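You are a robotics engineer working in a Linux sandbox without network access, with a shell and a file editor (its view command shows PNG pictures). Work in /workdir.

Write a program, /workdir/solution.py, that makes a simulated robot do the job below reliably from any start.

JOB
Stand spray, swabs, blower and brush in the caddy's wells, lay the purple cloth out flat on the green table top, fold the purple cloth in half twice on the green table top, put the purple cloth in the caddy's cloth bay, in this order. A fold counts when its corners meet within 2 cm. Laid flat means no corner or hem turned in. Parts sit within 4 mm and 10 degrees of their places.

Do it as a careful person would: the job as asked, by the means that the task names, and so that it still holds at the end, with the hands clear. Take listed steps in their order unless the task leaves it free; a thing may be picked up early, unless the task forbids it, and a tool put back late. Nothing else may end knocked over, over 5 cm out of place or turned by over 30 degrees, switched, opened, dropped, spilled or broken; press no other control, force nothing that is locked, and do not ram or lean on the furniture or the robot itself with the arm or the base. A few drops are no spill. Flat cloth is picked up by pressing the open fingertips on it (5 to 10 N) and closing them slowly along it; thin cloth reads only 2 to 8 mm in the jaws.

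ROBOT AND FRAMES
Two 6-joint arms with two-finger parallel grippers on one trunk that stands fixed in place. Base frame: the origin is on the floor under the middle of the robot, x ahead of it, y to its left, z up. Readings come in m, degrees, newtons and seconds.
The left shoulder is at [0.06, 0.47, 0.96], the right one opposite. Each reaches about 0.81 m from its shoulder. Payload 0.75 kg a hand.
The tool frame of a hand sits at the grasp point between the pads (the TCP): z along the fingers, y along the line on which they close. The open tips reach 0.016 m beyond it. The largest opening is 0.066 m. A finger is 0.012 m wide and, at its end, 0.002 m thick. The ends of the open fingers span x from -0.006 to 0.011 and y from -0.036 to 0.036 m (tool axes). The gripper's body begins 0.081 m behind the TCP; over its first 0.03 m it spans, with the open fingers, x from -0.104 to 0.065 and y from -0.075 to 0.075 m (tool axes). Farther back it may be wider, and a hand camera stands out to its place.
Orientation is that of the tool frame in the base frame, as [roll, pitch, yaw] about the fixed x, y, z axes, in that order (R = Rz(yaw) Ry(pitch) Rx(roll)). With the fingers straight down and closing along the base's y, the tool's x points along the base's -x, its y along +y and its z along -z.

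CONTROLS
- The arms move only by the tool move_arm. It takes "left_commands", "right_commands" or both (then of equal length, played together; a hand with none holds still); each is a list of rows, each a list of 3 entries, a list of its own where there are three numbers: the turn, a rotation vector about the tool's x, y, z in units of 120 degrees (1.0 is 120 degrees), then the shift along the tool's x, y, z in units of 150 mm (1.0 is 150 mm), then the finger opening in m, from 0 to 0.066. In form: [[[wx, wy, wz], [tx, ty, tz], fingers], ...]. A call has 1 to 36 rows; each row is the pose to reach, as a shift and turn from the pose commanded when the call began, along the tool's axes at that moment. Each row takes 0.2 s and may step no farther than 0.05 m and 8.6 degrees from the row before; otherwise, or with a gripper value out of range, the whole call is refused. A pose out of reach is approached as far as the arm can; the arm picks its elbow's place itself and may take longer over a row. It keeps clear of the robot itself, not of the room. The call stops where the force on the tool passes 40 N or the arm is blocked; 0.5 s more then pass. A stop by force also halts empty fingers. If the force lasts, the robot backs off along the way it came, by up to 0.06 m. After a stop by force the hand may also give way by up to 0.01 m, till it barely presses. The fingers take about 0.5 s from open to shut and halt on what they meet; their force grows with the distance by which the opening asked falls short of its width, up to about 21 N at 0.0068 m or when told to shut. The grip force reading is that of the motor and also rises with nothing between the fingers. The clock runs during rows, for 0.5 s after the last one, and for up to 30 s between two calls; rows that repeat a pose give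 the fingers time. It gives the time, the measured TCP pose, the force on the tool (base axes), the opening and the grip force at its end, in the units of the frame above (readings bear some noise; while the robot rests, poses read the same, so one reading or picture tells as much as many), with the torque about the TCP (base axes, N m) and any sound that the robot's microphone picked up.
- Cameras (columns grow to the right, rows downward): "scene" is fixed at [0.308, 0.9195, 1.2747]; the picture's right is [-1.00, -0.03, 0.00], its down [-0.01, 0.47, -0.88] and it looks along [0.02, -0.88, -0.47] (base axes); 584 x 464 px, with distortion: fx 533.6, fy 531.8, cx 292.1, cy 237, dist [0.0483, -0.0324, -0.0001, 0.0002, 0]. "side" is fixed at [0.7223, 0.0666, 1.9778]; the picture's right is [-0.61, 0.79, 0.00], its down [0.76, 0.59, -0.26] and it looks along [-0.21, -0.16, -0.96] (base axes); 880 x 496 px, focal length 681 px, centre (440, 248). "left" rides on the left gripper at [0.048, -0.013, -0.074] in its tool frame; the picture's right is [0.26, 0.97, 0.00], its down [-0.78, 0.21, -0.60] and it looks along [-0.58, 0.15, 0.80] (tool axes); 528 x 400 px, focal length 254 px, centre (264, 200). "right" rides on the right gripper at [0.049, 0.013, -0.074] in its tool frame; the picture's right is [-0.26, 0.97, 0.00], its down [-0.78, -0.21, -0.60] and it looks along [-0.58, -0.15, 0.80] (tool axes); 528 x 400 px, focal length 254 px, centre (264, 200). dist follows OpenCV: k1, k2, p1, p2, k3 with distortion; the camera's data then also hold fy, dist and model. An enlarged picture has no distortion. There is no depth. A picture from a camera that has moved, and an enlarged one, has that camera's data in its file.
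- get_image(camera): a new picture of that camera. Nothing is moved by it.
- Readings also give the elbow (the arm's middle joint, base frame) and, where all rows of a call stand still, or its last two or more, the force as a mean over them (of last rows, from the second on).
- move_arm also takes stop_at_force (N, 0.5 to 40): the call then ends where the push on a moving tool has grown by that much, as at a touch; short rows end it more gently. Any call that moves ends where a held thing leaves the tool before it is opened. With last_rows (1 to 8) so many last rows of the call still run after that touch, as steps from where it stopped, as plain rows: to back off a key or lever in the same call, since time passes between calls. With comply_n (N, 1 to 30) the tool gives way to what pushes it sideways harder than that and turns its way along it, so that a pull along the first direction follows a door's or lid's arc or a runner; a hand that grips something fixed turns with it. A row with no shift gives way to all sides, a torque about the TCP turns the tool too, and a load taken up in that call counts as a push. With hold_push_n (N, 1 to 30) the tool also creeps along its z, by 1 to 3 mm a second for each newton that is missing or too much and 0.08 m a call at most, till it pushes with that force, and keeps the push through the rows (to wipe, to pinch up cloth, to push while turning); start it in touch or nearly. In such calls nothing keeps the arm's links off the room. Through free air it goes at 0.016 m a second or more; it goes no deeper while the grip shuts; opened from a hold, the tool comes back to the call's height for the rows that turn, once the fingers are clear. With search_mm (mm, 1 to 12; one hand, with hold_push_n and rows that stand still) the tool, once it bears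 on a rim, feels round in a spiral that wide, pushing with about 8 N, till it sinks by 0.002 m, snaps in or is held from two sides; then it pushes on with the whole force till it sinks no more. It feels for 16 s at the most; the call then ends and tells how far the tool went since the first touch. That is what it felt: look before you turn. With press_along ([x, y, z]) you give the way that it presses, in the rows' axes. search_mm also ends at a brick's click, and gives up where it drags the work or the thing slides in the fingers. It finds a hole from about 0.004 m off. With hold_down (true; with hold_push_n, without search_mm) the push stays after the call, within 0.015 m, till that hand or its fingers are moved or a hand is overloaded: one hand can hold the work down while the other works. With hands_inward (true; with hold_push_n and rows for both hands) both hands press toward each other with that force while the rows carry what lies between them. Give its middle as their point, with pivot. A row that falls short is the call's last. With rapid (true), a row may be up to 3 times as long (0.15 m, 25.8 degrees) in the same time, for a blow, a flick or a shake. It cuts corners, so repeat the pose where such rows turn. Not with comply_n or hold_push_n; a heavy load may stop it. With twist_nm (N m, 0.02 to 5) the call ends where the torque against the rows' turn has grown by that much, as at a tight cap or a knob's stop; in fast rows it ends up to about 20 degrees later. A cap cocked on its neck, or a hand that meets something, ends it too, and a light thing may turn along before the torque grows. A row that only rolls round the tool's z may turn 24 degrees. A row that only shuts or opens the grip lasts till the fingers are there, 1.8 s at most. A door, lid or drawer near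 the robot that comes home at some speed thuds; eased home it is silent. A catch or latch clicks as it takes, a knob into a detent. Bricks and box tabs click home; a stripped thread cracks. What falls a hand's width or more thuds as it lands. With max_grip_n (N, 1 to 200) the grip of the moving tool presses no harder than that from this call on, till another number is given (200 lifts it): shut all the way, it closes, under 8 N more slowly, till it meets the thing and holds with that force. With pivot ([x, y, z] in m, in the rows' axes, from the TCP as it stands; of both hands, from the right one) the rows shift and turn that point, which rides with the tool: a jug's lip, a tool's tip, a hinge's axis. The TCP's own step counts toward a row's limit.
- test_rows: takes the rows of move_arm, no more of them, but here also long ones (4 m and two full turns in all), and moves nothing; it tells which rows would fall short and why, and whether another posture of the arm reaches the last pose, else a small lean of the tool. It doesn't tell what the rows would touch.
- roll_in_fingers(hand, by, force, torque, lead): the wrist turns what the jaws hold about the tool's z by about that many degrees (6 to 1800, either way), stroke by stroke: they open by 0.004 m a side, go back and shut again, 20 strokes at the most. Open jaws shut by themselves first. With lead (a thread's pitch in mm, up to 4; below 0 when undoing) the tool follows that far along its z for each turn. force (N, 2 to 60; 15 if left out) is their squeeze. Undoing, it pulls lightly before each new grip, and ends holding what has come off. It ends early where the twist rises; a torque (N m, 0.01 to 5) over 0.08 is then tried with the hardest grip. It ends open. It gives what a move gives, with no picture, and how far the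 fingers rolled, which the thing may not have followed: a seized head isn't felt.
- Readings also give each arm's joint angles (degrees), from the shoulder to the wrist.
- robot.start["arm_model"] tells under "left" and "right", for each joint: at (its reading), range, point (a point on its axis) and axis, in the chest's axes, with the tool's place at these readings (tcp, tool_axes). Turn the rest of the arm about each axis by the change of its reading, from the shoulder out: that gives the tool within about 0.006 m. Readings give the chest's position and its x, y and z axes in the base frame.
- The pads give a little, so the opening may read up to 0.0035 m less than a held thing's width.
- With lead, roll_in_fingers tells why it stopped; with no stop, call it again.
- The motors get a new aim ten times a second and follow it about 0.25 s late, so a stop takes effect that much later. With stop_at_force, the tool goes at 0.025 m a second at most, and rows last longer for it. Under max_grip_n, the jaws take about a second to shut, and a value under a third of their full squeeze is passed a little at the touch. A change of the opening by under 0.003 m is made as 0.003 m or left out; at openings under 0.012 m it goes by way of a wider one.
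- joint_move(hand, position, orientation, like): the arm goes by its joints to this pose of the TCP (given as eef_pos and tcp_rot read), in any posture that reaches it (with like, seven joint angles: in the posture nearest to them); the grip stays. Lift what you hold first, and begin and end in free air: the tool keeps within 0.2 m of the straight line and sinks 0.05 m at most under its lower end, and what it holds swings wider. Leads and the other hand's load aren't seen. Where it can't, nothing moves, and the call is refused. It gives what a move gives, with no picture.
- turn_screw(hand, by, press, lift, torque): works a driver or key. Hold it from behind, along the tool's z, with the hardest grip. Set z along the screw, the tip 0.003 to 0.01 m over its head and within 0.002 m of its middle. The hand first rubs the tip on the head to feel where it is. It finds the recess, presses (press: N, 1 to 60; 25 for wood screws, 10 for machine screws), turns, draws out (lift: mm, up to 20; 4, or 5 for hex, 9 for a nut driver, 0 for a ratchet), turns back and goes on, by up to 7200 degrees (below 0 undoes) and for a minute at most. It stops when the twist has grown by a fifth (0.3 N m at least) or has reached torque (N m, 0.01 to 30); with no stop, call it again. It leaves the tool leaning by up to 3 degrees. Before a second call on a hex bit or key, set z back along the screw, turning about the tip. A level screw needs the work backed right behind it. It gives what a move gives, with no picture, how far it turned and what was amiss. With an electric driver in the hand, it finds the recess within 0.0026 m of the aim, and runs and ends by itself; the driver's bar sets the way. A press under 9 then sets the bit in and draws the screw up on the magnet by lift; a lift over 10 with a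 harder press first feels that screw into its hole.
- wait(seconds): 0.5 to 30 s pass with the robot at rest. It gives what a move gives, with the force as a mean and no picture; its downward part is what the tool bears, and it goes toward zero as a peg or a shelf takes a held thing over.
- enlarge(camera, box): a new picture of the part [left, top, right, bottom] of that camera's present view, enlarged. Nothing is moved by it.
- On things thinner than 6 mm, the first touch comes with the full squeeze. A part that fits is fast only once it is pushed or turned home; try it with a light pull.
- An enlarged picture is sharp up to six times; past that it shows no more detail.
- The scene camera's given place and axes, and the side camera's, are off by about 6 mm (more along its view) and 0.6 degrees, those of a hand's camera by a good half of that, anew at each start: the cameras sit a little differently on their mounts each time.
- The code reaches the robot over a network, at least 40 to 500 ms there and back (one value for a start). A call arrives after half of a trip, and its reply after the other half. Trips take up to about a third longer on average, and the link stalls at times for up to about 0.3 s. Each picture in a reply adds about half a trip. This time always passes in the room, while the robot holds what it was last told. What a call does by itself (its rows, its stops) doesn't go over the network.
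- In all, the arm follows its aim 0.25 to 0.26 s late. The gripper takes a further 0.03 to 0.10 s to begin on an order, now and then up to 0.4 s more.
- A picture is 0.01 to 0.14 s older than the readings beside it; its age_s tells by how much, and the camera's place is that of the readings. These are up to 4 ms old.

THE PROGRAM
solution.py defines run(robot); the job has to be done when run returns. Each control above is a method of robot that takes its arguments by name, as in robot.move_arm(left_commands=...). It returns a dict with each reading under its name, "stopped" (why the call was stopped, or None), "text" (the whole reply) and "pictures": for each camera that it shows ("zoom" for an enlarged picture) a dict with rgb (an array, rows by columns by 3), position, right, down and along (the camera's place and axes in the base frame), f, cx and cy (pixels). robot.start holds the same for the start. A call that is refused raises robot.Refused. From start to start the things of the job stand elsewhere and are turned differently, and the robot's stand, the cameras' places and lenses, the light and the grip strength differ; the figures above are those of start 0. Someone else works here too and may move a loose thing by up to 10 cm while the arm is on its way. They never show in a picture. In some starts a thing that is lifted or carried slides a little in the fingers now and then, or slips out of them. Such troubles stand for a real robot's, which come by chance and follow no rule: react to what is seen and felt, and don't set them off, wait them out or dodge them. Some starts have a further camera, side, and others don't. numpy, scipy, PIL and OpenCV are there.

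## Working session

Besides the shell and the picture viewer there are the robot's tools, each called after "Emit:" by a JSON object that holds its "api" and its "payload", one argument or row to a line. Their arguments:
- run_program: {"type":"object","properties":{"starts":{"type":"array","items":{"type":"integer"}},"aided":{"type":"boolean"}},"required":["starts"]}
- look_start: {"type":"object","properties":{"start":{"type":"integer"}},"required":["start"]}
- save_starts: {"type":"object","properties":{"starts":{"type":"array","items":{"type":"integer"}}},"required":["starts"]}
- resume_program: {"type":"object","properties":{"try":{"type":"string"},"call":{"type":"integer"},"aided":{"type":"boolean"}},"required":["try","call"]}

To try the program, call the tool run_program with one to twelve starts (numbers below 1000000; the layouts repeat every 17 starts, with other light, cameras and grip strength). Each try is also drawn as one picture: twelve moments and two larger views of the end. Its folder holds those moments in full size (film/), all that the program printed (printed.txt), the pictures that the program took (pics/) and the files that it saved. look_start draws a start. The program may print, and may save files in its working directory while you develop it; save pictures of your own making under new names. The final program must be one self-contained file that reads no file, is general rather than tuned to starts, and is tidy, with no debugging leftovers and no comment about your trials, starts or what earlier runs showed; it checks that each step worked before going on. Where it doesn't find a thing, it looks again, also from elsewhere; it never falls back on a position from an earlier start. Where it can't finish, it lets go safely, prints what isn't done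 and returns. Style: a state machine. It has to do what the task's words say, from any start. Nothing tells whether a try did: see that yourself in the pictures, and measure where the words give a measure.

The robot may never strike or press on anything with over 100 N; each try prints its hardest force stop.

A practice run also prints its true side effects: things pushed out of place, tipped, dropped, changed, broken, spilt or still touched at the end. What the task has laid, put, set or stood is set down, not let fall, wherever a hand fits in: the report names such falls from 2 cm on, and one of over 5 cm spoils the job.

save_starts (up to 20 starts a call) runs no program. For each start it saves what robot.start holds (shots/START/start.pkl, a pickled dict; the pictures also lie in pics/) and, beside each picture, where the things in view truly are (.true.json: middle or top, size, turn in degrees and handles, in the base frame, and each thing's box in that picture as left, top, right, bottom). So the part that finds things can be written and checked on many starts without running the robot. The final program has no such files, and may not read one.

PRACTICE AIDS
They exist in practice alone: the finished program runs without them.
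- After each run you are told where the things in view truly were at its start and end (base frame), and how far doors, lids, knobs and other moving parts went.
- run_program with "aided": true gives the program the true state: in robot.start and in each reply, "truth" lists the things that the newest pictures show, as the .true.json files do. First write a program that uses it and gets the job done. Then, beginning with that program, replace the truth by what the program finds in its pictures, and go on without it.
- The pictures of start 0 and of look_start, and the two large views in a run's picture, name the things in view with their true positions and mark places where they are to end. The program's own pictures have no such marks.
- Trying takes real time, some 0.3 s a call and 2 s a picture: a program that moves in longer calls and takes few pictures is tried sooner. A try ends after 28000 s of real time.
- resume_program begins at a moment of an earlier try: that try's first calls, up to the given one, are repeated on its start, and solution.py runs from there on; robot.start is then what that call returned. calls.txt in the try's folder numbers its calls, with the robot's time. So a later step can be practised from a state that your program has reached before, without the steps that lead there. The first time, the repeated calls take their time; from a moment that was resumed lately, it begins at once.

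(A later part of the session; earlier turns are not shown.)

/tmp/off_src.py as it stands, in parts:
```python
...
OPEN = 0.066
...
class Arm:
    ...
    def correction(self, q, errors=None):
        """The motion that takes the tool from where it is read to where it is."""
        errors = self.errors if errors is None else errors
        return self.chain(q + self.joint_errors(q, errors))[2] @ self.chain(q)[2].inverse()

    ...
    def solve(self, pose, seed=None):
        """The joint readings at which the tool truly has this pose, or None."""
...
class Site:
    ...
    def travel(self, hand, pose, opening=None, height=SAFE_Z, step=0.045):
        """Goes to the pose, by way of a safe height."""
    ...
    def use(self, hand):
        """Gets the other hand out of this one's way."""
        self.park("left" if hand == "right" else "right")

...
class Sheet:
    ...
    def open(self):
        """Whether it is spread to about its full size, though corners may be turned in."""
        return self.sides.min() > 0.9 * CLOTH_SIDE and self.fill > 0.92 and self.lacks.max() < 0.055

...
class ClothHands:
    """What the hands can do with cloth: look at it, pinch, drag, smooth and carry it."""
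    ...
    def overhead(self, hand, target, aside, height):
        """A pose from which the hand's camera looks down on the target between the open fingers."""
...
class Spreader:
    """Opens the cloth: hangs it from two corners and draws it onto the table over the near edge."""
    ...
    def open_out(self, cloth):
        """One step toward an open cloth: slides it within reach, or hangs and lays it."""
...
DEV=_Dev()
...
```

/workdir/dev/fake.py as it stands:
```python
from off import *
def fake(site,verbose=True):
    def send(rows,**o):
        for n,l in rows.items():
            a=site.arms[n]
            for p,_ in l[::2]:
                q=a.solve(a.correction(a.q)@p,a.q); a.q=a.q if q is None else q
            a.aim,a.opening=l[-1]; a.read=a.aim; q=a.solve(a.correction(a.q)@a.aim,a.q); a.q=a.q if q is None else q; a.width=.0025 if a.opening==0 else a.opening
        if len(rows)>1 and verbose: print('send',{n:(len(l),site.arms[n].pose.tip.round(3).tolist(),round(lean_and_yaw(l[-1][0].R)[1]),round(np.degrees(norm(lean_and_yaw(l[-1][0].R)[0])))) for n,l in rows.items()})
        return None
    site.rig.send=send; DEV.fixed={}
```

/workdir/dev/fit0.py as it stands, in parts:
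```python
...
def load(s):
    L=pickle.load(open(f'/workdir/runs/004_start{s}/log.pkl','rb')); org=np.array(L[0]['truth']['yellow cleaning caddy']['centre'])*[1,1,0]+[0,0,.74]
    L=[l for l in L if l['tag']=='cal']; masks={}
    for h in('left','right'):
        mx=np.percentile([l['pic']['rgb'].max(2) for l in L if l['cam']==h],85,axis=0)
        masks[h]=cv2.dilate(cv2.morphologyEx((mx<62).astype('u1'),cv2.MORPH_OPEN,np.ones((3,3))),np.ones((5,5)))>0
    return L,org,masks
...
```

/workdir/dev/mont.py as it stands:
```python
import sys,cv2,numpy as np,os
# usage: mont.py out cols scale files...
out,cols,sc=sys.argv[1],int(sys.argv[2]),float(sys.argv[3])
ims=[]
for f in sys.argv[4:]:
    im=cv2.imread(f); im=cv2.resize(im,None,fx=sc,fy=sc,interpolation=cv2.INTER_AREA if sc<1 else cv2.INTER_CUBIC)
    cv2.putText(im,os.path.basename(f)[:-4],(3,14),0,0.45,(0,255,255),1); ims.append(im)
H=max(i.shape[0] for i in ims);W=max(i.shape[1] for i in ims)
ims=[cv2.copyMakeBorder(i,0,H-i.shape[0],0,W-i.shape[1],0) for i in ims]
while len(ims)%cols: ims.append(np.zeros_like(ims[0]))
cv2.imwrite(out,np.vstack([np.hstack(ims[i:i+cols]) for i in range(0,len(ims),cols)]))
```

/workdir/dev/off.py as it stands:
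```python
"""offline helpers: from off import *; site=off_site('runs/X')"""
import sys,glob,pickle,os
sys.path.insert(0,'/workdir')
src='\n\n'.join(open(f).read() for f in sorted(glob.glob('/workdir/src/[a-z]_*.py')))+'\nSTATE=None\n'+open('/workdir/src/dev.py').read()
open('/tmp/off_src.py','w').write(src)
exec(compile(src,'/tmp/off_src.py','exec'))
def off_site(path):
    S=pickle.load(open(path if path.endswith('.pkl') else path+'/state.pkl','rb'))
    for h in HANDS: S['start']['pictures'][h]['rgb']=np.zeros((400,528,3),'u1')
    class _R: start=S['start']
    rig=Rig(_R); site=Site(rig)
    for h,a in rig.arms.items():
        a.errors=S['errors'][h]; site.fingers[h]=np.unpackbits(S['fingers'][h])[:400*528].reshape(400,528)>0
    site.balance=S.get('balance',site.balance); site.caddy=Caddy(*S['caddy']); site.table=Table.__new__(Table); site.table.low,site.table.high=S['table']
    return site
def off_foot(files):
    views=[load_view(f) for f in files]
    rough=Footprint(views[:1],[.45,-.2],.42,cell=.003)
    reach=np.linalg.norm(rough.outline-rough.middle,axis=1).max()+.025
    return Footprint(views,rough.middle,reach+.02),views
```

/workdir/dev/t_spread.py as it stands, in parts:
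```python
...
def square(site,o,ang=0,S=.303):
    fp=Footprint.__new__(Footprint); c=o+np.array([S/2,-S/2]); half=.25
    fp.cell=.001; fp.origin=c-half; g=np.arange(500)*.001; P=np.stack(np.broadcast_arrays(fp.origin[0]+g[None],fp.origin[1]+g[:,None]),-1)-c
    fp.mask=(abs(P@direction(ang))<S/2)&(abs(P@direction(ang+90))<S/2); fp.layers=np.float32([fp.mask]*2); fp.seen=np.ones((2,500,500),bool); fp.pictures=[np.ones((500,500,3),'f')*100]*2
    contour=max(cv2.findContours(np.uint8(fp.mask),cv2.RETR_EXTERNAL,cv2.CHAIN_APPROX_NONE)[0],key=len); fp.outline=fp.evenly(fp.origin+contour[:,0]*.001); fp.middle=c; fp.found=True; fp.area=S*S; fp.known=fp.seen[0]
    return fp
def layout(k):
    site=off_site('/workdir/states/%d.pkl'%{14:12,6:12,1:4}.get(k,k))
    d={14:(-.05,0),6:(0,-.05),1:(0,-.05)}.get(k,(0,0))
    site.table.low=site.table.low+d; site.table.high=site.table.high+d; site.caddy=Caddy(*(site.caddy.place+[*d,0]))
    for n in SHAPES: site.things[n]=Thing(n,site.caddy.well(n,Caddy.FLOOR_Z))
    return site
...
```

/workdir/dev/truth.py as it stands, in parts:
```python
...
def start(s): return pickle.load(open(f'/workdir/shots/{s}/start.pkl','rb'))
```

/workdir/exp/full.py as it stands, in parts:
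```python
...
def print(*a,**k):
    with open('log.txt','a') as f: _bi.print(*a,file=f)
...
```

```bash
cd /workdir && cat src/c_survey.py; for s in 17 20 22 25 27 29; do echo == $s; n=$(grep -n -m1 "trouble: the right" runs/084_start$s/log.txt | cut -d: -f1); sed -n "$((n-5)),$((n+1))p" runs/084_start$s/log.txt | cut -c1-420;  tail -n 3 runs/084_start$s/calls.txt | cut -c1-300; done
```

```text
# ------------------------------------------------------------------ getting to know the place

# points on the outside of a gripper, tool frame
HAND_BODY = np.array([[x, y, z] for x, y, z in
                      [(0.065, 0.0, -0.075), (0.03, 0.075, -0.081), (0.03, -0.075, -0.081), (-0.04, 0.075, -0.081),
                       (-0.04, -0.075, -0.081), (-0.104, 0.03, -0.081), (-0.104, -0.03, -0.081),
                       (-0.14, 0.03, -0.14), (-0.14, -0.03, -0.14), (-0.11, 0.0, -0.2), (0.04, 0.0, -0.14),
                       (0.04, 0.0, -0.2)]])


@functools.lru_cache(64)
def hand_skin(opening):
    """Points all over the fingers and the lower side of a gripper, tool frame."""
    back = np.linspace(0, 0.097, 9)
    fingers = [np.c_[x, side * y, 0.016 - back] for side in (-1, 1)
               for x in (-0.006 - 0.15 * back, 0.011 + 0.15 * back)
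               for y in (opening / 2 + 0 * back, opening / 2 + 0.003 + 0.36 * back)]
    rail = [(x, y, -0.081) for x in np.linspace(-0.04, 0.03, 5) for y in np.linspace(-0.075, 0.075, 11)]
    bracket = [(x, y, -0.081) for x in np.linspace(-0.104, -0.055, 4) for y in np.linspace(-0.03, 0.03, 5)]
    camera = [(x, y, -0.068) for x in (0.04, 0.055, 0.068) for y in np.linspace(-0.036, 0.036, 5)]
    return np.concatenate(fingers + [rail, bracket, camera, HAND_BODY])


class Site:
    """What is known of the place, and the free moves within it."""

    SAFE_Z = TABLE_Z + 0.19
    STAND_X, STAND_Z = 0.18, 0.833      # the front and the top of the plate that the arms stand on

    def __init__(self, rig):
        self.rig, self.arms = rig, rig.arms
        self.caddy = self.table = None
        self.plain = {hand: View(rig.start["pictures"][hand]) for hand in HANDS}
        self.fingers = {}
        self.views = []
        self.things = {}
        self.balance = {hand: np.ones(3, np.float32) for hand in HANDS}

    def look(self, hand, around=None):
        """A picture from the hand, enlarged to the given points if there are any."""
        arm = self.arms[hand]
        box = None
        if around is not None:
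            pixels = self.plain[hand].placed(arm.camera(arm.q, arm.read @ arm.mount)).project(around)
            size = np.array(self.plain[hand].rgb.shape[1::-1])
            half = np.clip((np.ptp(pixels, axis=0) / size).max(), 0.2, 1.0) * size / 2
            middle = np.clip((pixels.min(0) + pixels.max(0)) / 2, half, size - half)
            box = np.r_[middle - half, middle + half]
        view = self.rig.look(hand, box)
        view.balance = self.balance[hand]
        if hand in self.fingers:
            fingers = np.uint8(self.fingers[hand])
            if view.width < OPEN - 0.003:
                cv2.fillConvexPoly(fingers, cv2.convexHull(cv2.findNonZero(fingers)), 1)
            scale = view.f / self.plain[hand].f
            shift = view.centre - scale * self.plain[hand].centre
            view.hidden = cv2.warpAffine(fingers, np.c_[scale * np.eye(2), shift],
                                         view.rgb.shape[1::-1], flags=cv2.INTER_NEAREST) > 0
        return view

    def clear_of_walls(self, pose, gap=0.015):
        body = pose.point(HAND_BODY)
        if self.table is None:
            return body[:, 0].max() < self.caddy.pose.p[0] + 0.22
        return body[:, 0].max() < self.table.high[0] - gap and body[:, 1].min() > self.table.low[1] + gap

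    def clear_of_stand(self, pose, opening, gap=0.01):
        body = pose.point(hand_skin(opening))
        return bool(np.all((body[:, 0] > self.STAND_X + gap) | (body[:, 2] > self.STAND_Z + gap)))

    def reaches(self, hand, pose, margin):
        """Whether the arm gets to the pose, with the back of its elbow off the side wall."""
        q = self.arms[hand].posture(pose, margin)
        if q is None or self.table is None:
            return q is not None
        joints = self.arms[hand].chain(q)[1]
        return joints[2, 1] - 0.11 * unit((joints[4] - joints[2])[:2])[1] > self.table.low[1] + 0.02

    def allows(self, hand, *poses, opening=OPEN, margin=3.0):
        return all(self.clear_of_walls(pose) and self.clear_of_stand(pose, opening) and self.reaches(hand, pose, margin)
                   for pose in poses)

    def room(self, points, but=None):
        """How far the points keep from the caddy and from the things."""
        local = self.caddy.pose.local(points)
        tray = np.linalg.norm(np.maximum(abs(local) - [*Caddy.HALF, Caddy.INSERT_Z], 0), axis=1).min()
        return min([tray] + [thing.gap(points) for name, thing in self.things.items() if name != but])

    def move(self, hand, *poses, **options):
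        stopped = self.rig.go(hand, *poses, **options)
        if stopped:
            raise Trouble(f"the {hand} hand was stopped on its way ({stopped})")
        arm = self.arms[hand]
        if norm(arm.read.p - arm.aim.p) > 0.035:
            arm.aim = arm.read
            raise Trouble(f"the {hand} hand did not get where it was sent")

    def travel(self, hand, pose, opening=None, height=SAFE_Z, step=0.045):
        """Goes to the pose, by way of a safe height."""
        arm, here = self.arms[hand], self.rig.aimed(hand)
        way = []
        if norm(here.tip[:2] - pose.tip[:2]) > 0.03:
            for end in (here, pose):
                if end.tip[2] < height - 0.01:
                    way.append(arm.drawn_in(end.shifted(UP * (height - end.tip[2]))))
        self.move(hand, *way, pose, opening=opening, step=step)

    def park(self, hand):
        tip = [0.33, 0.44 * np.sign(self.arms[hand].shoulder[1]), TABLE_Z + 0.3]
        if norm(self.arms[hand].pose.tip - tip) > 0.03:
            self.travel(hand, tip_pose(tip, hand_axes(0)), opening=OPEN)

    def use(self, hand):
        """Gets the other hand out of this one's way."""
        self.park("left" if hand == "right" else "right")

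    def viewpoint(self, hand, target, yaw, lean, distance):
        """A pose from which the hand's camera shows the target beyond the fingertips."""
        axes = hand_axes(yaw, lean)
        line = unit([-0.3, 0.0, 1.0])
        return Pose(target - axes @ (self.arms[hand].mount.p + distance * line), axes)

    def survey(self):
        """Finds caddy and table, and learns from the caddy how far off the arms' readings are."""
        self.caddy = self.find_caddy()
        sightings, corners = [], {}
        for hand in HANDS:
            self.use(hand)
            views = []
            for pose in self.caddy_viewpoints(hand):
                self.travel(hand, pose)
                views.append(self.look(hand))
            fingers = finger_pixels(views)
            self.fingers[hand] = ndimage.binary_dilation(fingers, iterations=3)
            corners[hand] = (views[0], finger_corners(self.arms[hand], views[0], fingers))
            green = np.median(np.concatenate([view.rgb[is_green(view.rgb)] for view in views]), axis=0)
            self.balance[hand] = np.float32(TABLE_TINT / green)
            for view in views:
                view.hidden, view.balance = self.fingers[hand], self.balance[hand]
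            if hand == "left":
                self.caddy = Caddy.search(views) or self.caddy
            fits = [fit for fit in (self.caddy.align(v, Caddy.WELLS) for v in views) if fit]
            if len(fits) < 4:
                raise Trouble(f"the {hand} camera did not see the caddy well")
            sightings += fits
            self.views += views
        self.caddy = calibrate(self.arms, self.caddy, sightings, corners)
        self.refresh_views()
        fits = [fit for fit in (self.caddy.align(v, Caddy.WELLS, rough=False) for v in self.views) if fit]
        self.caddy = calibrate(self.arms, self.caddy, fits, corners)
        self.refresh_views()
        DEV.show("calib", len(sightings), len(fits), self.caddy.place)  # DEV
        DEV.show("calib miss", np.array([np.median(abs(m(v.placed(v.arm.camera(v.q, v.read)), self.caddy))) for v, m in fits]))  # DEV
        for tip, yaw in (([0.3, -0.25, 0.36], 10), ([0.3, -0.38, 0.36], -40)):
            self.travel("right", tip_pose(np.add(tip, UP * TABLE_Z), hand_axes(yaw)))
            self.views.append(self.look("right"))
        self.table = Table(self.views, self.caddy)
        [DEV.view("survey", v) for v in self.views]  # DEV
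        DEV.show("table", self.table.low, self.table.high)  # DEV

    def refresh_views(self):
        for view in self.views:
            view.pose = view.arm.camera(view.q, view.read)

    def find_caddy(self):
        caddy = Caddy.search(list(self.plain.values()))
        if caddy is None:
            for hand in HANDS:
                self.park(hand)
            height, width = self.rig.start["pictures"]["scene"]["rgb"].shape[:2]
            caddy = Caddy.search([self.rig.look("scene", (0, 0, width, height))])
        if caddy is None:
            raise Trouble("the caddy was not found")
        return caddy

    def caddy_viewpoints(self, hand):
        """Poses from which the hand sees the caddy, as different from each other as they can be."""
        arm, poses = self.arms[hand], []
        target = self.caddy.pose.p
        for swing in range(-80, 81, 20):
            for lean in (-15, 0, 15, 30, 45):
                for distance in (0.29, 0.35, 0.42, 0.5):
                    pose = self.viewpoint(hand, target, arm.bearing(target) + swing, lean, distance)
                    if (pose.tip[2] > self.SAFE_Z - 0.02 and pose.p[0] > 0.27 and abs(pose.p[1]) < 0.4
                            and pose.p[1] * np.sign(arm.shoulder[1]) > -0.12 and self.allows(hand, pose)):
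                        poses.append(pose)
        if len(poses) < 5:
            raise Trouble(f"the {hand} hand cannot get a view of the caddy")
        angles = np.array([arm.solve(pose) for pose in poses]) * [2, 2, 2, 1.5, 1.5, 0.7]
        chosen = [int(np.argmax(np.linalg.norm(angles - angles.mean(0), axis=1)))]
        while len(chosen) < min(8, len(poses)):
            chosen.append(int(np.linalg.norm(angles[:, None] - angles[chosen], axis=2).min(1).argmax()))
        return [poses[i] for i in sorted(chosen)]
== 17
  snap 2 hang [[0.395, 0.007, 0.853], [0.43, -0.234, 0.821], [0.415, -0.286, 1.071], [0.421, -0.029, 1.068]] 0.1 1.108 {}
  snap 3 laid [[0.328, 0.015, 0.645], [0.308, -0.254, 0.63], [0.442, -0.288, 0.751], [0.453, -0.022, 0.742]] 0.48 0.784 {}
   laid False short 0.204 t 389.7
  snap 4 unpinched [[0.33, 0.005, 0.637], [0.312, -0.261, 0.63], [0.456, -0.295, 0.742], [0.45, 0.006, 0.753]] 0.47 0.765 {}
inspect  call 209 t 419.0 real 17.3
trouble: the right hand's way leads out of its reach
recover  call 210 t 422.8 real 17.4
208 417.4 s move_arm
209 419.0 s move_arm
210 422.8 s move_arm
== 20
left_ft_torque: [0.06, -0.17, 0.0]
left_gripper_width: 0.0656
left_finger_force: 0.0
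left_joint angles: [4.5, -16.5, 0.0, 107.9, 4.0, 86.2, 5.0]
left_elbow: [0.032, 0.4719, 1.2649
trouble: the right hand was stopped on its way (the right hand fell short)
recover  call 212 t 392.7 real 17.3
235 416.4 s move_arm
236 417.4 s move_arm
237 418.4 s move_arm
== 22
   stretch 0.241 0.246
  snap 21 hang [[0.342, -0.344, 0.822], [0.386, -0.294, 1.058], [0.408, -0.036, 1.093], [0.397, -0.056, 0.788]] 0.11 1.097 {}
  snap 22 laid [[0.278, -0.32, 0.622], [0.447, -0.304, 0.741], [0.452, -0.027, 0.781], [0.28, -0.023, 0.628]] 0.54 0.781 {}
   laid False short 0.168 t 831.5
  snap 23 unpinched [[0.275, -0.303, 0.597], [0.44, -0.322, 0.742], [0.448, -0.005, 0.741], [0.279, -0.011, 0.622]] 0.56 0.753 {}
trouble: the right hand's way leads out of its reach
recover  call 445 t 854.7 real 37.3
445 854.7 s move_arm
446 856.5 s move_arm
447 859.7 s move_arm
== 25
left_ft_torque: [-0.04, -0.15, 0.05]
left_gripper_width: 0.0656
left_finger_force: 0.1
left_joint angles: [1.5, -18.0, 0.0, 109.6, 6.8, 88.8, 5.5]
left_elbow: [0.0241, 0.4711, 1.
trouble: the right hand was stopped on its way (the right hand fell short)
recover  call 315 t 507.2 real 21.0
315 507.2 s move_arm
316 508.4 s move_arm
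317 510.2 s move_arm
== 27
left_ft_torque: [-0.04, -0.04, 0.02]
left_gripper_width: 0.066
left_finger_force: 0.1
left_joint angles: [4.3, -17.0, 0.0, 108.6, 0.3, 88.2, 3.8]
left_elbow: [0.029, 0.472, 1.2639]
trouble: the right hand was stopped on its way (the right hand fell short)
recover  call 217 t 376.0 real 18.4
216 368.3 s move_arm
217 376.0 s move_arm
218 379.1 s move_arm
== 29
  snap 2 hang [[0.372, -0.035, 0.934], [0.319, -0.107, 0.763], [0.261, -0.162, 0.94], [0.367, -0.113, 1.038]] 0.14 1.097 {}
  snap 3 laid [[0.219, -0.026, 0.711], [0.205, -0.112, 0.569], [0.202, -0.186, 0.722], [0.411, -0.124, 0.741]] 0.43 0.78 {}
   laid True short 0.185 t 321.4
  snap 4 unpinched [[0.22, -0.026, 0.711], [0.209, -0.11, 0.568], [0.202, -0.185, 0.721], [0.411, -0.124, 0.741]] 0.43 0.78 {}
inspect  call 211 t 345.9 real 16.8
trouble: the right hand's way leads out of its reach
recover  call 212 t 349.3 real 16.9
210 344.5 s move_arm
211 345.9 s move_arm
212 349.3 s move_arm
```

```bash
cd /workdir && for s in 20 25 27; do echo == $s; n=$(grep -n -m1 "!! short" runs/084_start$s/log.txt | cut -d: -f1); sed -n "$((n-4)),$((n+12))p" runs/084_start$s/log.txt | cut -c1-260; done; ls runs/084_start17 | head -50; tail -n 40 runs/084_start20/log.txt | grep -v "^recover" | uniq -c | cut -c1-200
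```

```text
== 20
  snap 3 laid [[0.501, -0.053, 0.791], [0.256, -0.054, 0.712], [0.277, -0.303, 0.673], [0.507, -0.273, 0.741]] 0.65 0.791 {}
   laid False short 0.108 t 363.8
  snap 4 unpinched [[0.491, -0.034, 0.764], [0.257, -0.052, 0.712], [0.274, -0.298, 0.662], [0.505, -0.32, 0.741]] 0.65 0.764 {}
inspect  call 210 t 387.3 real 17.2
   !! short [ 0.5924 -0.1654  0.9011] [ 0.3816 -0.1503  1.1696] time_s: 392.7
left_eef_pos: [0.3383, 0.4341, 1.0582]
left_tcp_rot: [-175.9, 2.1, -179.2]
left_ft_force: [5.2, -1.8, 1.1]
left_ft_torque: [0.06, -0.17, 0.0]
left_gripper_width: 0.0656
left_finger_force: 0.0
left_joint angles: [4.5, -16.5, 0.0, 107.9, 4.0, 86.2, 5.0]
left_elbow: [0.032, 0.4719, 1.2649
trouble: the right hand was stopped on its way (the right hand fell short)
recover  call 212 t 392.7 real 17.3
inspect  call 212 t 392.7 real 17.3
   !! short [ 0.5889 -0.1663  0.9453] [ 0.3816 -0.1503  1.1696] time_s: 393.9
== 25
  snap 9 laid [[0.503, -0.082, 0.781], [0.333, -0.075, 0.627], [0.286, -0.252, 0.619], [0.438, -0.194, 0.741]] 0.38 0.787 {}
   laid True short 0.185 t 482.4
  snap 10 unpinched [[0.503, -0.082, 0.781], [0.335, -0.074, 0.627], [0.283, -0.26, 0.619], [0.438, -0.194, 0.741]] 0.38 0.787 {}
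inspect  call 313 t 500.6 real 20.9
   !! short [ 0.5154 -0.1831  0.8159] [ 0.4266 -0.1732  1.1638] time_s: 507.2
left_eef_pos: [0.3219, 0.4396, 1.0573]
left_tcp_rot: [-173.2, -0.9, -175.8]
left_ft_force: [5.5, -0.1, 2.0]
left_ft_torque: [-0.04, -0.15, 0.05]
left_gripper_width: 0.0656
left_finger_force: 0.1
left_joint angles: [1.5, -18.0, 0.0, 109.6, 6.8, 88.8, 5.5]
left_elbow: [0.0241, 0.4711, 1.
trouble: the right hand was stopped on its way (the right hand fell short)
recover  call 315 t 507.2 real 21.0
   !! short [ 0.516  -0.1819  0.8286] [ 0.5164 -0.1839  0.8964] time_s: 508.4
left_eef_pos: [0.3217, 0.4396, 1.0572]
== 27
  snap 4 laid [[0.266, -0.085, 0.707], [0.266, -0.251, 0.702], [0.494, -0.263, 0.762], [0.433, -0.077, 0.741]] 0.67 0.772 {}
   laid False short 0.108 t 343.5
  snap 5 unpinched [[0.265, -0.085, 0.707], [0.263, -0.251, 0.701], [0.527, -0.286, 0.741], [0.429, -0.077, 0.741]] 0.71 0.757 {}
inspect  call 215 t 364.6 real 17.9
   !! short [ 0.4021 -0.1687  1.1602] [ 0.3699 -0.1406  1.1752] time_s: 376.0
left_eef_pos: [0.3289, 0.4487, 1.0562]
left_tcp_rot: [-179.7, 0.2, 179.6]
left_ft_force: [4.3, -0.7, 0.6]
left_ft_torque: [-0.04, -0.04, 0.02]
left_gripper_width: 0.066
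left_finger_force: 0.1
left_joint angles: [4.3, -17.0, 0.0, 108.6, 0.3, 88.2, 3.8]
left_elbow: [0.029, 0.472, 1.2639]
trouble: the right hand was stopped on its way (the right hand fell short)
recover  call 217 t 376.0 real 18.4
inspect  call 217 t 376.0 real 18.4
trouble: the right hand's way leads out of its reach
calls.txt
d000_scan.png
d001_scan.png
d002_hang.png
d003_laid.png
d004_unpinched.png
film
film.png
log.txt
pics
printed.txt
solution.py
state.pkl
v001_survey.pkl
v002_survey.pkl
v003_survey.pkl
v004_survey.pkl
v005_survey.pkl
v006_survey.pkl
v007_survey.pkl
v008_survey.pkl
v009_survey.pkl
v010_survey.pkl
v011_survey.pkl
v012_survey.pkl
v013_survey.pkl
v014_survey.pkl
v015_survey.pkl
v016_survey.pkl
v017_survey.pkl
v018_survey.pkl
v019_notice.pkl
v020_notice.pkl
v021_around.pkl
v022_held.pkl
v023_held.pkl
v024_held.pkl
v025_held.pkl
v026_held.pkl
v027_held.pkl
v028_held.pkl
v029_held.pkl
v030_held.pkl
v031_seated.pkl
v032_notice.pkl
v033_around.pkl
v034_around.pkl
v035_held.pkl
v036_held.pkl
v037_held.pkl
      1 inspect  call 234 t 415.4 real 17.9
      1    !! short [ 0.5133 -0.1854  1.0429] [ 0.3816 -0.1503  1.1696] time_s: 416.4
      1 left_eef_pos: [0.3364, 0.4344, 1.0575]
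      1 left_tcp_rot: [-175.8, 1.9, -179.2]
      1 left_ft_force: [2.8, -0.3, -0.1]
      1 left_ft_torque: [0.08, -0.04, 0.05]
      1 left_gripper_width: 0.0656
      1 left_finger_force: 0.1
      1 left_joint angles: [4.5, -16.8, 0.0, 108.2, 4.0, 86.3, 5.0]
      1 left_elbow: [0.0301, 0.4722, 1.2
      1 trouble: the right hand was stopped on its way (the right hand fell short)
      1 inspect  call 235 t 416.4 real 17.9
      1    !! short [ 0.5117 -0.1861  1.0449] [ 0.3816 -0.1503  1.1696] time_s: 417.4
      1 left_eef_pos: [0.3364, 0.4344, 1.0576]
      1 left_tcp_rot: [-175.8, 1.9, -179.2]
      1 left_ft_force: [1.9, -0.6, 0.0]
      1 left_ft_torque: [0.02, -0.03, 0.01]
      1 left_gripper_width: 0.0656
      1 left_finger_force: 0.1
      1 left_joint angles: [4.5, -16.8, 0.0, 108.2, 4.0, 86.3, 5.0]
      1 left_elbow: [0.0301, 0.4722, 1.26
      1 trouble: the right hand was stopped on its way (the right hand fell short)
      1 inspect  call 236 t 417.4 real 17.9
      1    !! short [ 0.5103 -0.1868  1.0473] [ 0.3816 -0.1503  1.1696] time_s: 418.4
      1 left_eef_pos: [0.3363, 0.4345, 1.0576]
      1 left_tcp_rot: [-175.8, 1.9, -179.2]
      1 left_ft_force: [2.1, -0.8, 0.2]
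      1 left_ft_torque: [0.06, -0.02, -0.01]
      1 left_gripper_width: 0.0656
      1 left_finger_force: 0.2
      1 left_joint angles: [4.5, -16.8, 0.0, 108.2, 4.0, 86.3, 5.0]
      1 left_elbow: [0.0301, 0.4722, 1.2
      1 trouble: the right hand was stopped on its way (the right hand fell short)
      1 giving up: too many tries to recover
      1 give_up  call 237 t 418.4 real 18.0
      1 not done: the cloth is not folded twice; the cloth is not in its bay
      1 END done
```

```bash
cd /workdir && python dev/mont.py dev/m.png 3 0.7 $(for s in 17 20 22 25 27 29; do ls runs/084_start$s/film/* | tail -n 1; done); ls runs/084_start17/film; python - <<'E'
import pickle
s=pickle.load(open('shots/0/start.pkl','rb'))
m=s['arm_model']['right']; print(m['range'],m['at'])
E
```

```text
00_0s.png
01_24s.png
02_43s.png
03_75s.png
04_101s.png
05_124s.png
06_156s.png
07_183s.png
08_232s.png
09_295s.png
10_354s.png
11_423s.png
[[-175.0, 175.0], [-104.0, 70.0], [0.0, 0.0], [2.0, 178.0], [-175.0, 175.0], [-105.0, 126.0], [-175.0, 175.0]] [60.58, 16.79, 0.0, 64.98, 0.11, 99.05, 60.2]
```

View /workdir/dev/m.png

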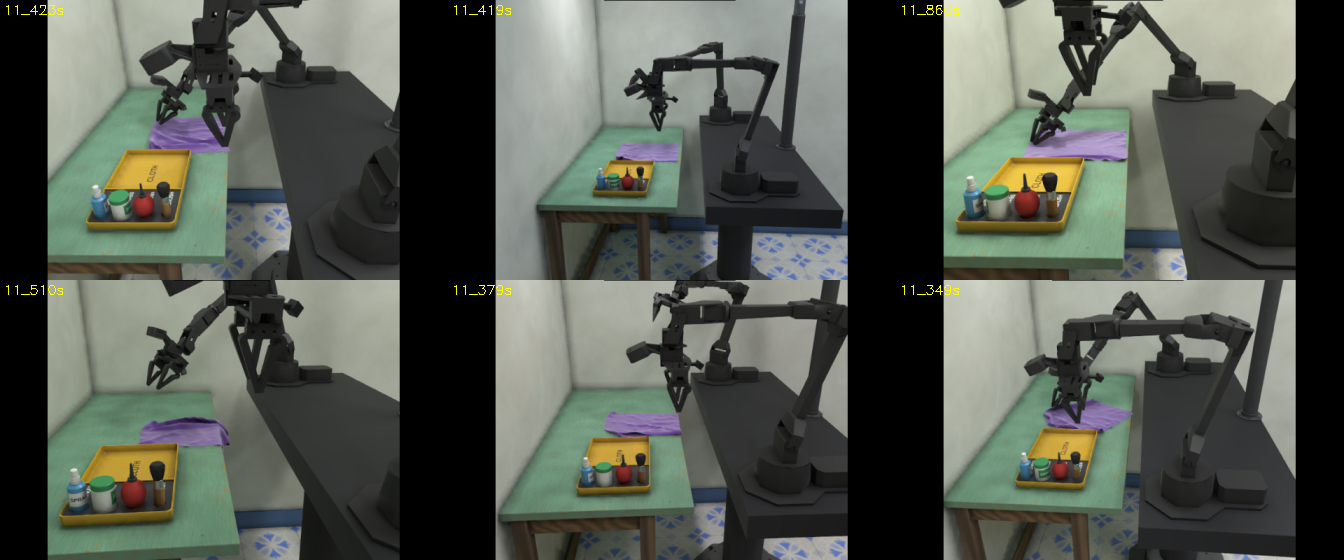

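```bash
cd /workdir && ls runs/084_start20/pics | tail -n 5; cat runs/084_start20/pics/$(ls runs/084_start20/pics | grep json | tail -n 1) | head -40; sed -n 200,214p runs/084_start20/calls.txt; cat dev/t_spread.py
```

```text
231_zoom.png
233_zoom.json
233_zoom.png
239_zoom.json
239_zoom.png
{"position": [0.0416, -0.1887, 1.9409], "right": [0.2728, -0.9621, 0.0], "down": [-0.8994, -0.255, -0.355], "along": [0.3415, 0.0968, -0.9349], "f": 1108.1, "cx": 361.9, "cy": 226.0, "age_s": 0.099}200 370.0 s move_arm
201 371.7 s move_arm
202 372.0 s enlarge
203 374.1 s move_arm
204 376.9 s move_arm
205 378.2 s move_arm
206 380.2 s move_arm
207 382.1 s move_arm
208 385.0 s move_arm
209 385.9 s move_arm
210 387.3 s move_arm
211 391.1 s move_arm
212 392.7 s move_arm
213 393.9 s move_arm
214 395.1 s move_arm
import sys; sys.path.insert(0,'/workdir/dev')
from fake import *
import time
def square(site,o,ang=0,S=.303):
    fp=Footprint.__new__(Footprint); c=o+np.array([S/2,-S/2]); half=.25
    fp.cell=.001; fp.origin=c-half; g=np.arange(500)*.001; P=np.stack(np.broadcast_arrays(fp.origin[0]+g[None],fp.origin[1]+g[:,None]),-1)-c
    fp.mask=(abs(P@direction(ang))<S/2)&(abs(P@direction(ang+90))<S/2); fp.layers=np.float32([fp.mask]*2); fp.seen=np.ones((2,500,500),bool); fp.pictures=[np.ones((500,500,3),'f')*100]*2
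    contour=max(cv2.findContours(np.uint8(fp.mask),cv2.RETR_EXTERNAL,cv2.CHAIN_APPROX_NONE)[0],key=len); fp.outline=fp.evenly(fp.origin+contour[:,0]*.001); fp.middle=c; fp.found=True; fp.area=S*S; fp.known=fp.seen[0]
    return fp
def layout(k):
    site=off_site('/workdir/states/%d.pkl'%{14:12,6:12,1:4}.get(k,k))
    d={14:(-.05,0),6:(0,-.05),1:(0,-.05)}.get(k,(0,0))
    site.table.low=site.table.low+d; site.table.high=site.table.high+d; site.caddy=Caddy(*(site.caddy.place+[*d,0]))
    for n in SHAPES: site.things[n]=Thing(n,site.caddy.well(n,Caddy.FLOOR_Z))
    return site
if __name__=='__main__':
  for k in map(int,sys.argv[2:]):
   for ang in eval(sys.argv[1]):
    site=layout(k); fake(site,False); H=ClothHands(site); S=Spreader(H); H.stretch=lambda:.225; H.middle=np.zeros(2)
    print('==== layout',k,ang,site.table.low,site.caddy.place); t=time.time()
    o=np.array([S.edge+.03+.13*np.sin(np.radians(abs(ang))),S.wall-.03-.14*np.sin(np.radians(abs(ang)))]); done=[]
    sh,lay,un=S.shift,S.lay,H.unpinch
    def shift(c,m): sh(c,m); done.append(m)
    def lay2(*a): lay(*a); done.append(None)
    def un2(h,o): a=H.arms[h]; print('   un',h,a.pose.tip.round(3),'yaw %.0f lean %.0f'%(lean_and_yaw(a.pose.R)[1],np.degrees(norm(lean_and_yaw(a.pose.R)[0])))); un(h,o)
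    S.shift,S.lay,H.unpinch=shift,lay2,un2; H.slide=lambda h,by,t=0:print('   slide',h,by,t,H.arms[h].pose.tip.round(3),'yaw %.0f'%lean_and_yaw(H.arms[h].pose.R)[1])
    try:
        for _ in range(4):
            S.open_out(square(site,o,ang))
            if done[-1] is None: break
            o=o+done[-1][:2]; ang+=done[-1][2]
    except Trouble as e: print('TROUBLE',e)
    print('cpu %.1f'%(time.time()-t))
```

```bash
cd /workdir && cat dev/fake.py; grep -n "fell short\|!! short" runs/07[0-9]_*/log.txt runs/06*/log.txt 2>/dev/null | head
```

```text
from off import *
def fake(site,verbose=True):
    def send(rows,**o):
        for n,l in rows.items():
            a=site.arms[n]
            for p,_ in l[::2]:
                q=a.solve(a.correction(a.q)@p,a.q); a.q=a.q if q is None else q
            a.aim,a.opening=l[-1]; a.read=a.aim; q=a.solve(a.correction(a.q)@a.aim,a.q); a.q=a.q if q is None else q; a.width=.0025 if a.opening==0 else a.opening
        if len(rows)>1 and verbose: print('send',{n:(len(l),site.arms[n].pose.tip.round(3).tolist(),round(lean_and_yaw(l[-1][0].R)[1]),round(np.degrees(norm(lean_and_yaw(l[-1][0].R)[0])))) for n,l in rows.items()})
        return None
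    site.rig.send=send; DEV.fixed={}
runs/077_start27/log.txt:137:   !! short [ 0.2205 -0.0301  0.8291] [ 0.5124 -0.022   0.7623] time_s: 498.3
runs/077_start27/log.txt:146:trouble: the cloth was not carried to the end (the left hand fell short)
runs/077_start27/log.txt:184:   !! short [ 0.2215 -0.0317  0.8285] [ 0.5124 -0.022   0.7623] time_s: 784.9
runs/077_start27/log.txt:193:trouble: the cloth was not carried to the end (the left hand fell short)
```

```bash
cd /workdir && cat > dev/t_wrist.py <<'E'
import sys; sys.path.insert(0,'/workdir/dev')
from t_spread import *
def fake2(site,tag=None):
    def send(rows,**o):
        for n,l in rows.items():
            a=site.arms[n]; qs=[a.q]
            for p,_ in l:
                for _i in range(2):
                    q=a.solve(a.correction(a.q)@p,a.q); a.q=a.q if q is None else q
                qs.append(a.q)
            a.aim,a.opening=l[-1]; a.read=a.aim; a.width=.0025 if a.opening==0 else a.opening
            qs=np.degrees(qs); jump=abs(np.diff(qs,axis=0)).max()
            if qs[:,4].min()<20 or abs(qs[:,3]).max()>70 or jump>15:
                fr=[f.name for f in _tb.extract_stack()[2:-2]]
                print('     W',n,'/'.join(fr[-4:]),'pitch>=%.0f roll<=%.0f jump %.0f'%(qs[:,4].min(),abs(qs[:,3]).max(),jump),qs[0].round(),qs[-1].round())
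        return None
    site.rig.send=send; DEV.fixed={}
import traceback as _tb
if __name__=='__main__':
  for k in map(int,sys.argv[2:]):
   for span in eval(sys.argv[1]):
    site=layout(k); fake2(site); H=ClothHands(site); S=Spreader(H); H.stretch=lambda:span; H.middle=np.zeros(2); ang=0
    print('==== layout',k,span,site.table.low,site.caddy.place); t=time.time()
    o=np.array([S.edge+.03,S.wall-.03]); done=[]
    sh,lay=S.shift,S.lay
    def shift(c,m): sh(c,m); done.append(m)
    def lay2(*a): lay(*a); done.append(None)
    S.shift,S.lay=shift,lay2
    try:
        for _ in range(4):
            S.open_out(square(site,o,ang))
            if done[-1] is None: break
            o=o+done[-1][:2]; ang+=done[-1][2]
        site.use('right'); print('  right',np.degrees(site.arms['right'].q).round(),H.middle)
        site.travel('right',H.overhead('right',H.middle,np.array([-.35,0]),.5),opening=OPEN); print('  right',np.degrees(site.arms['right'].q).round())
    except Trouble as e: print('TROUBLE',e)
E
python dev/t_wrist.py .23,.26 0 3 2>&1 | grep -v "pinch\|pair" | cut -c1-220
```

```text
==== layout 0 0.23 [ 0.328 -0.648] [ 0.5544  0.1884 -0.0004]
   shift [-0.012 -0.064  0.   ]
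     W left approach/travel/move/go pitch>=62 roll<=13 jump 16 [  6. -16. 107.   0.  90.   9.] [ 56.  59.  45.  13.  62. 144.]
   laid False short 0.180 t 0
     W right approach/travel/move/go pitch>=18 roll<=68 jump 10 [ 31.  21. 106. -26.  45.  77.] [ 44.  30. 109. -68.  18.  89.]
     W right draw_on/touch/move/go pitch>=17 roll<=84 jump 8 [ 44.  30. 109. -68.  18.  89.] [ 44.  36. 109. -84.  17. 106.]
     W right lay/draw_on/touch/pressing pitch>=17 roll<=84 jump 0 [ 44.  36. 109. -84.  17. 106.] [ 44.  36. 109. -84.  17. 106.]
     W right lay/draw_on/slide/pressing pitch>=16 roll<=84 jump 5 [ 44.  36. 109. -84.  17. 106.] [ 31.  57.  64. -22.  25.  31.]
     W left park/travel/move/go pitch>=52 roll<=19 jump 15 [ 54.  52.  53. -19.  52.  42.] [  6. -16. 107.   0.  90.   9.]
  right [ 31.  52.  64. -20.  29.  28.] [ 0.56   -0.1646]
  right [  59.    1.   93.  -67.   61. -113.]
==== layout 0 0.26 [ 0.328 -0.648] [ 0.5544  0.1884 -0.0004]
   shift [-0.012 -0.064  0.   ]
     W left approach/travel/move/go pitch>=62 roll<=13 jump 16 [  6. -16. 107.   0.  90.   9.] [ 56.  59.  45.  13.  62. 144.]
   laid False short 0.180 t 0
     W left park/travel/move/go pitch>=52 roll<=19 jump 15 [ 54.  52.  53. -19.  52.  42.] [  6. -16. 107.   0.  90.   9.]
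  right [ 31.  57.  52. -21.  47.  41.] [ 0.56   -0.1796]
  right [  58.   -1.   95.  -67.   61. -112.]
==== layout 3 0.23 [ 0.276 -0.644] [ 0.4977  0.1925 -0.001 ]
   laid False short 0.120 t 0
     W right approach/travel/move/go pitch>=18 roll<=66 jump 9 [ 31.  23. 104. -27.  46.  75.] [ 43.  31. 107. -66.  18.  84.]
     W right draw_on/touch/move/go pitch>=17 roll<=81 jump 8 [ 43.  31. 107. -66.  18.  84.] [ 43.  37. 106. -81.  17. 100.]
     W right lay/draw_on/touch/pressing pitch>=17 roll<=81 jump 0 [ 43.  37. 106. -81.  17. 100.] [ 43.  37. 106. -81.  17. 100.]
     W right lay/draw_on/slide/pressing pitch>=16 roll<=81 jump 5 [ 43.  37. 106. -81.  17. 100.] [ 34.  49.  79. -36.  19.  45.]
     W right lay/draw_on/slide/rise pitch>=19 roll<=36 jump 3 [ 34.  49.  79. -36.  19.  45.] [ 34.  44.  80. -30.  23.  39.]
     W left park/travel/move/go pitch>=49 roll<=17 jump 16 [ 53.  52.  52. -17.  49.  37.] [  6. -16. 108.   2.  87.   6.]
  right [ 34.  44.  80. -30.  23.  39.] [ 0.508  -0.1606]
  right [  66.   -5.  100.  -69.   62. -115.]
==== layout 3 0.26 [ 0.276 -0.644] [ 0.4977  0.1925 -0.001 ]
   laid False short 0.120 t 0
     W left park/travel/move/go pitch>=49 roll<=17 jump 16 [ 53.  52.  52. -17.  49.  37.] [  6. -16. 108.   2.  87.   6.]
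  right [31. 61. 40. -7. 71. 29.] [ 0.508  -0.1756]
  right [  65.   -7.  102.  -69.   62. -114.]
```

```bash
cd /workdir && cat dev/sp.py; python dev/sp.py runs/084_start* 2>&1 | cut -c1-200
```

```text
import sys,re
for r in sys.argv[1:]:
    out=[]; L=open('runs/%s/log.txt'%r).read(); L=L[L.find('\ninspect'):]
    for l in L.splitlines():
        m=re.match(r'   scan (d\d+) area ([\d.]+) (\S*) ?open ([\d.]+)',l)
        if m: out.append('[%s %s/%s%s]'%(m[1][2:],m[2][1:] if m[2][0]=='0' else m[2],m[4].lstrip('0'),'P' if m[3] else ''))
        m=re.match(r'   pair (\S+) q(\S+) (\S+) q(\S+) True',l)
        if m: out.append(m[1]+m[3])
        if l.startswith('   shift'): out.append('sh')
        m=re.match(r'   laid (\w+)',l)
        if m: out.append('LAY'+'o'*(m[1]=='True'))
        if l.startswith('   smoothed'): out.append('sm')
        if l.startswith('trouble'): out.append('!'+l[9:60]+'!')
        if re.match('(fold|stow|fetch|check_wells)',l): out.append(l.split()[0].upper())
    print(r[9:],' '.join(out[:60]))
Traceback (most recent call last):
  File "/workdir/dev/sp.py", line 3, in <module>
    out=[]; L=open('runs/%s/log.txt'%r).read(); L=L[L.find('\ninspect'):]
              ~~~~^^^^^^^^^^^^^^^^^^^^^
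FileNotFoundError: [Errno 2] No such file or directory: 'runs/runs/084_start17/log.txt'
```

```bash
cd /workdir && cat dev/cl.sh dev/show.sh; dev/show.sh 084_start18 7 0.5; ls runs/084_start18/d*.png | wc -l
```

```text
#!/bin/bash
# cloth part of a log, condensed
sed -n '/^inspect/,$p' runs/$1/log.txt | grep -v "^inspect\|  snap\|   pinch .* 0.001[5-9]$" | sed 's/  call / c/; s/ t [0-9.]* real / r/; s/, /,/g' | cut -c1-${2:-190}
#!/bin/bash
# show.sh run_dir cols scale [glob]
python3 /workdir/dev/mont.py /workdir/dev/m.png $2 $3 $(ls /workdir/runs/$1/${4:-d*}.png)
31
```

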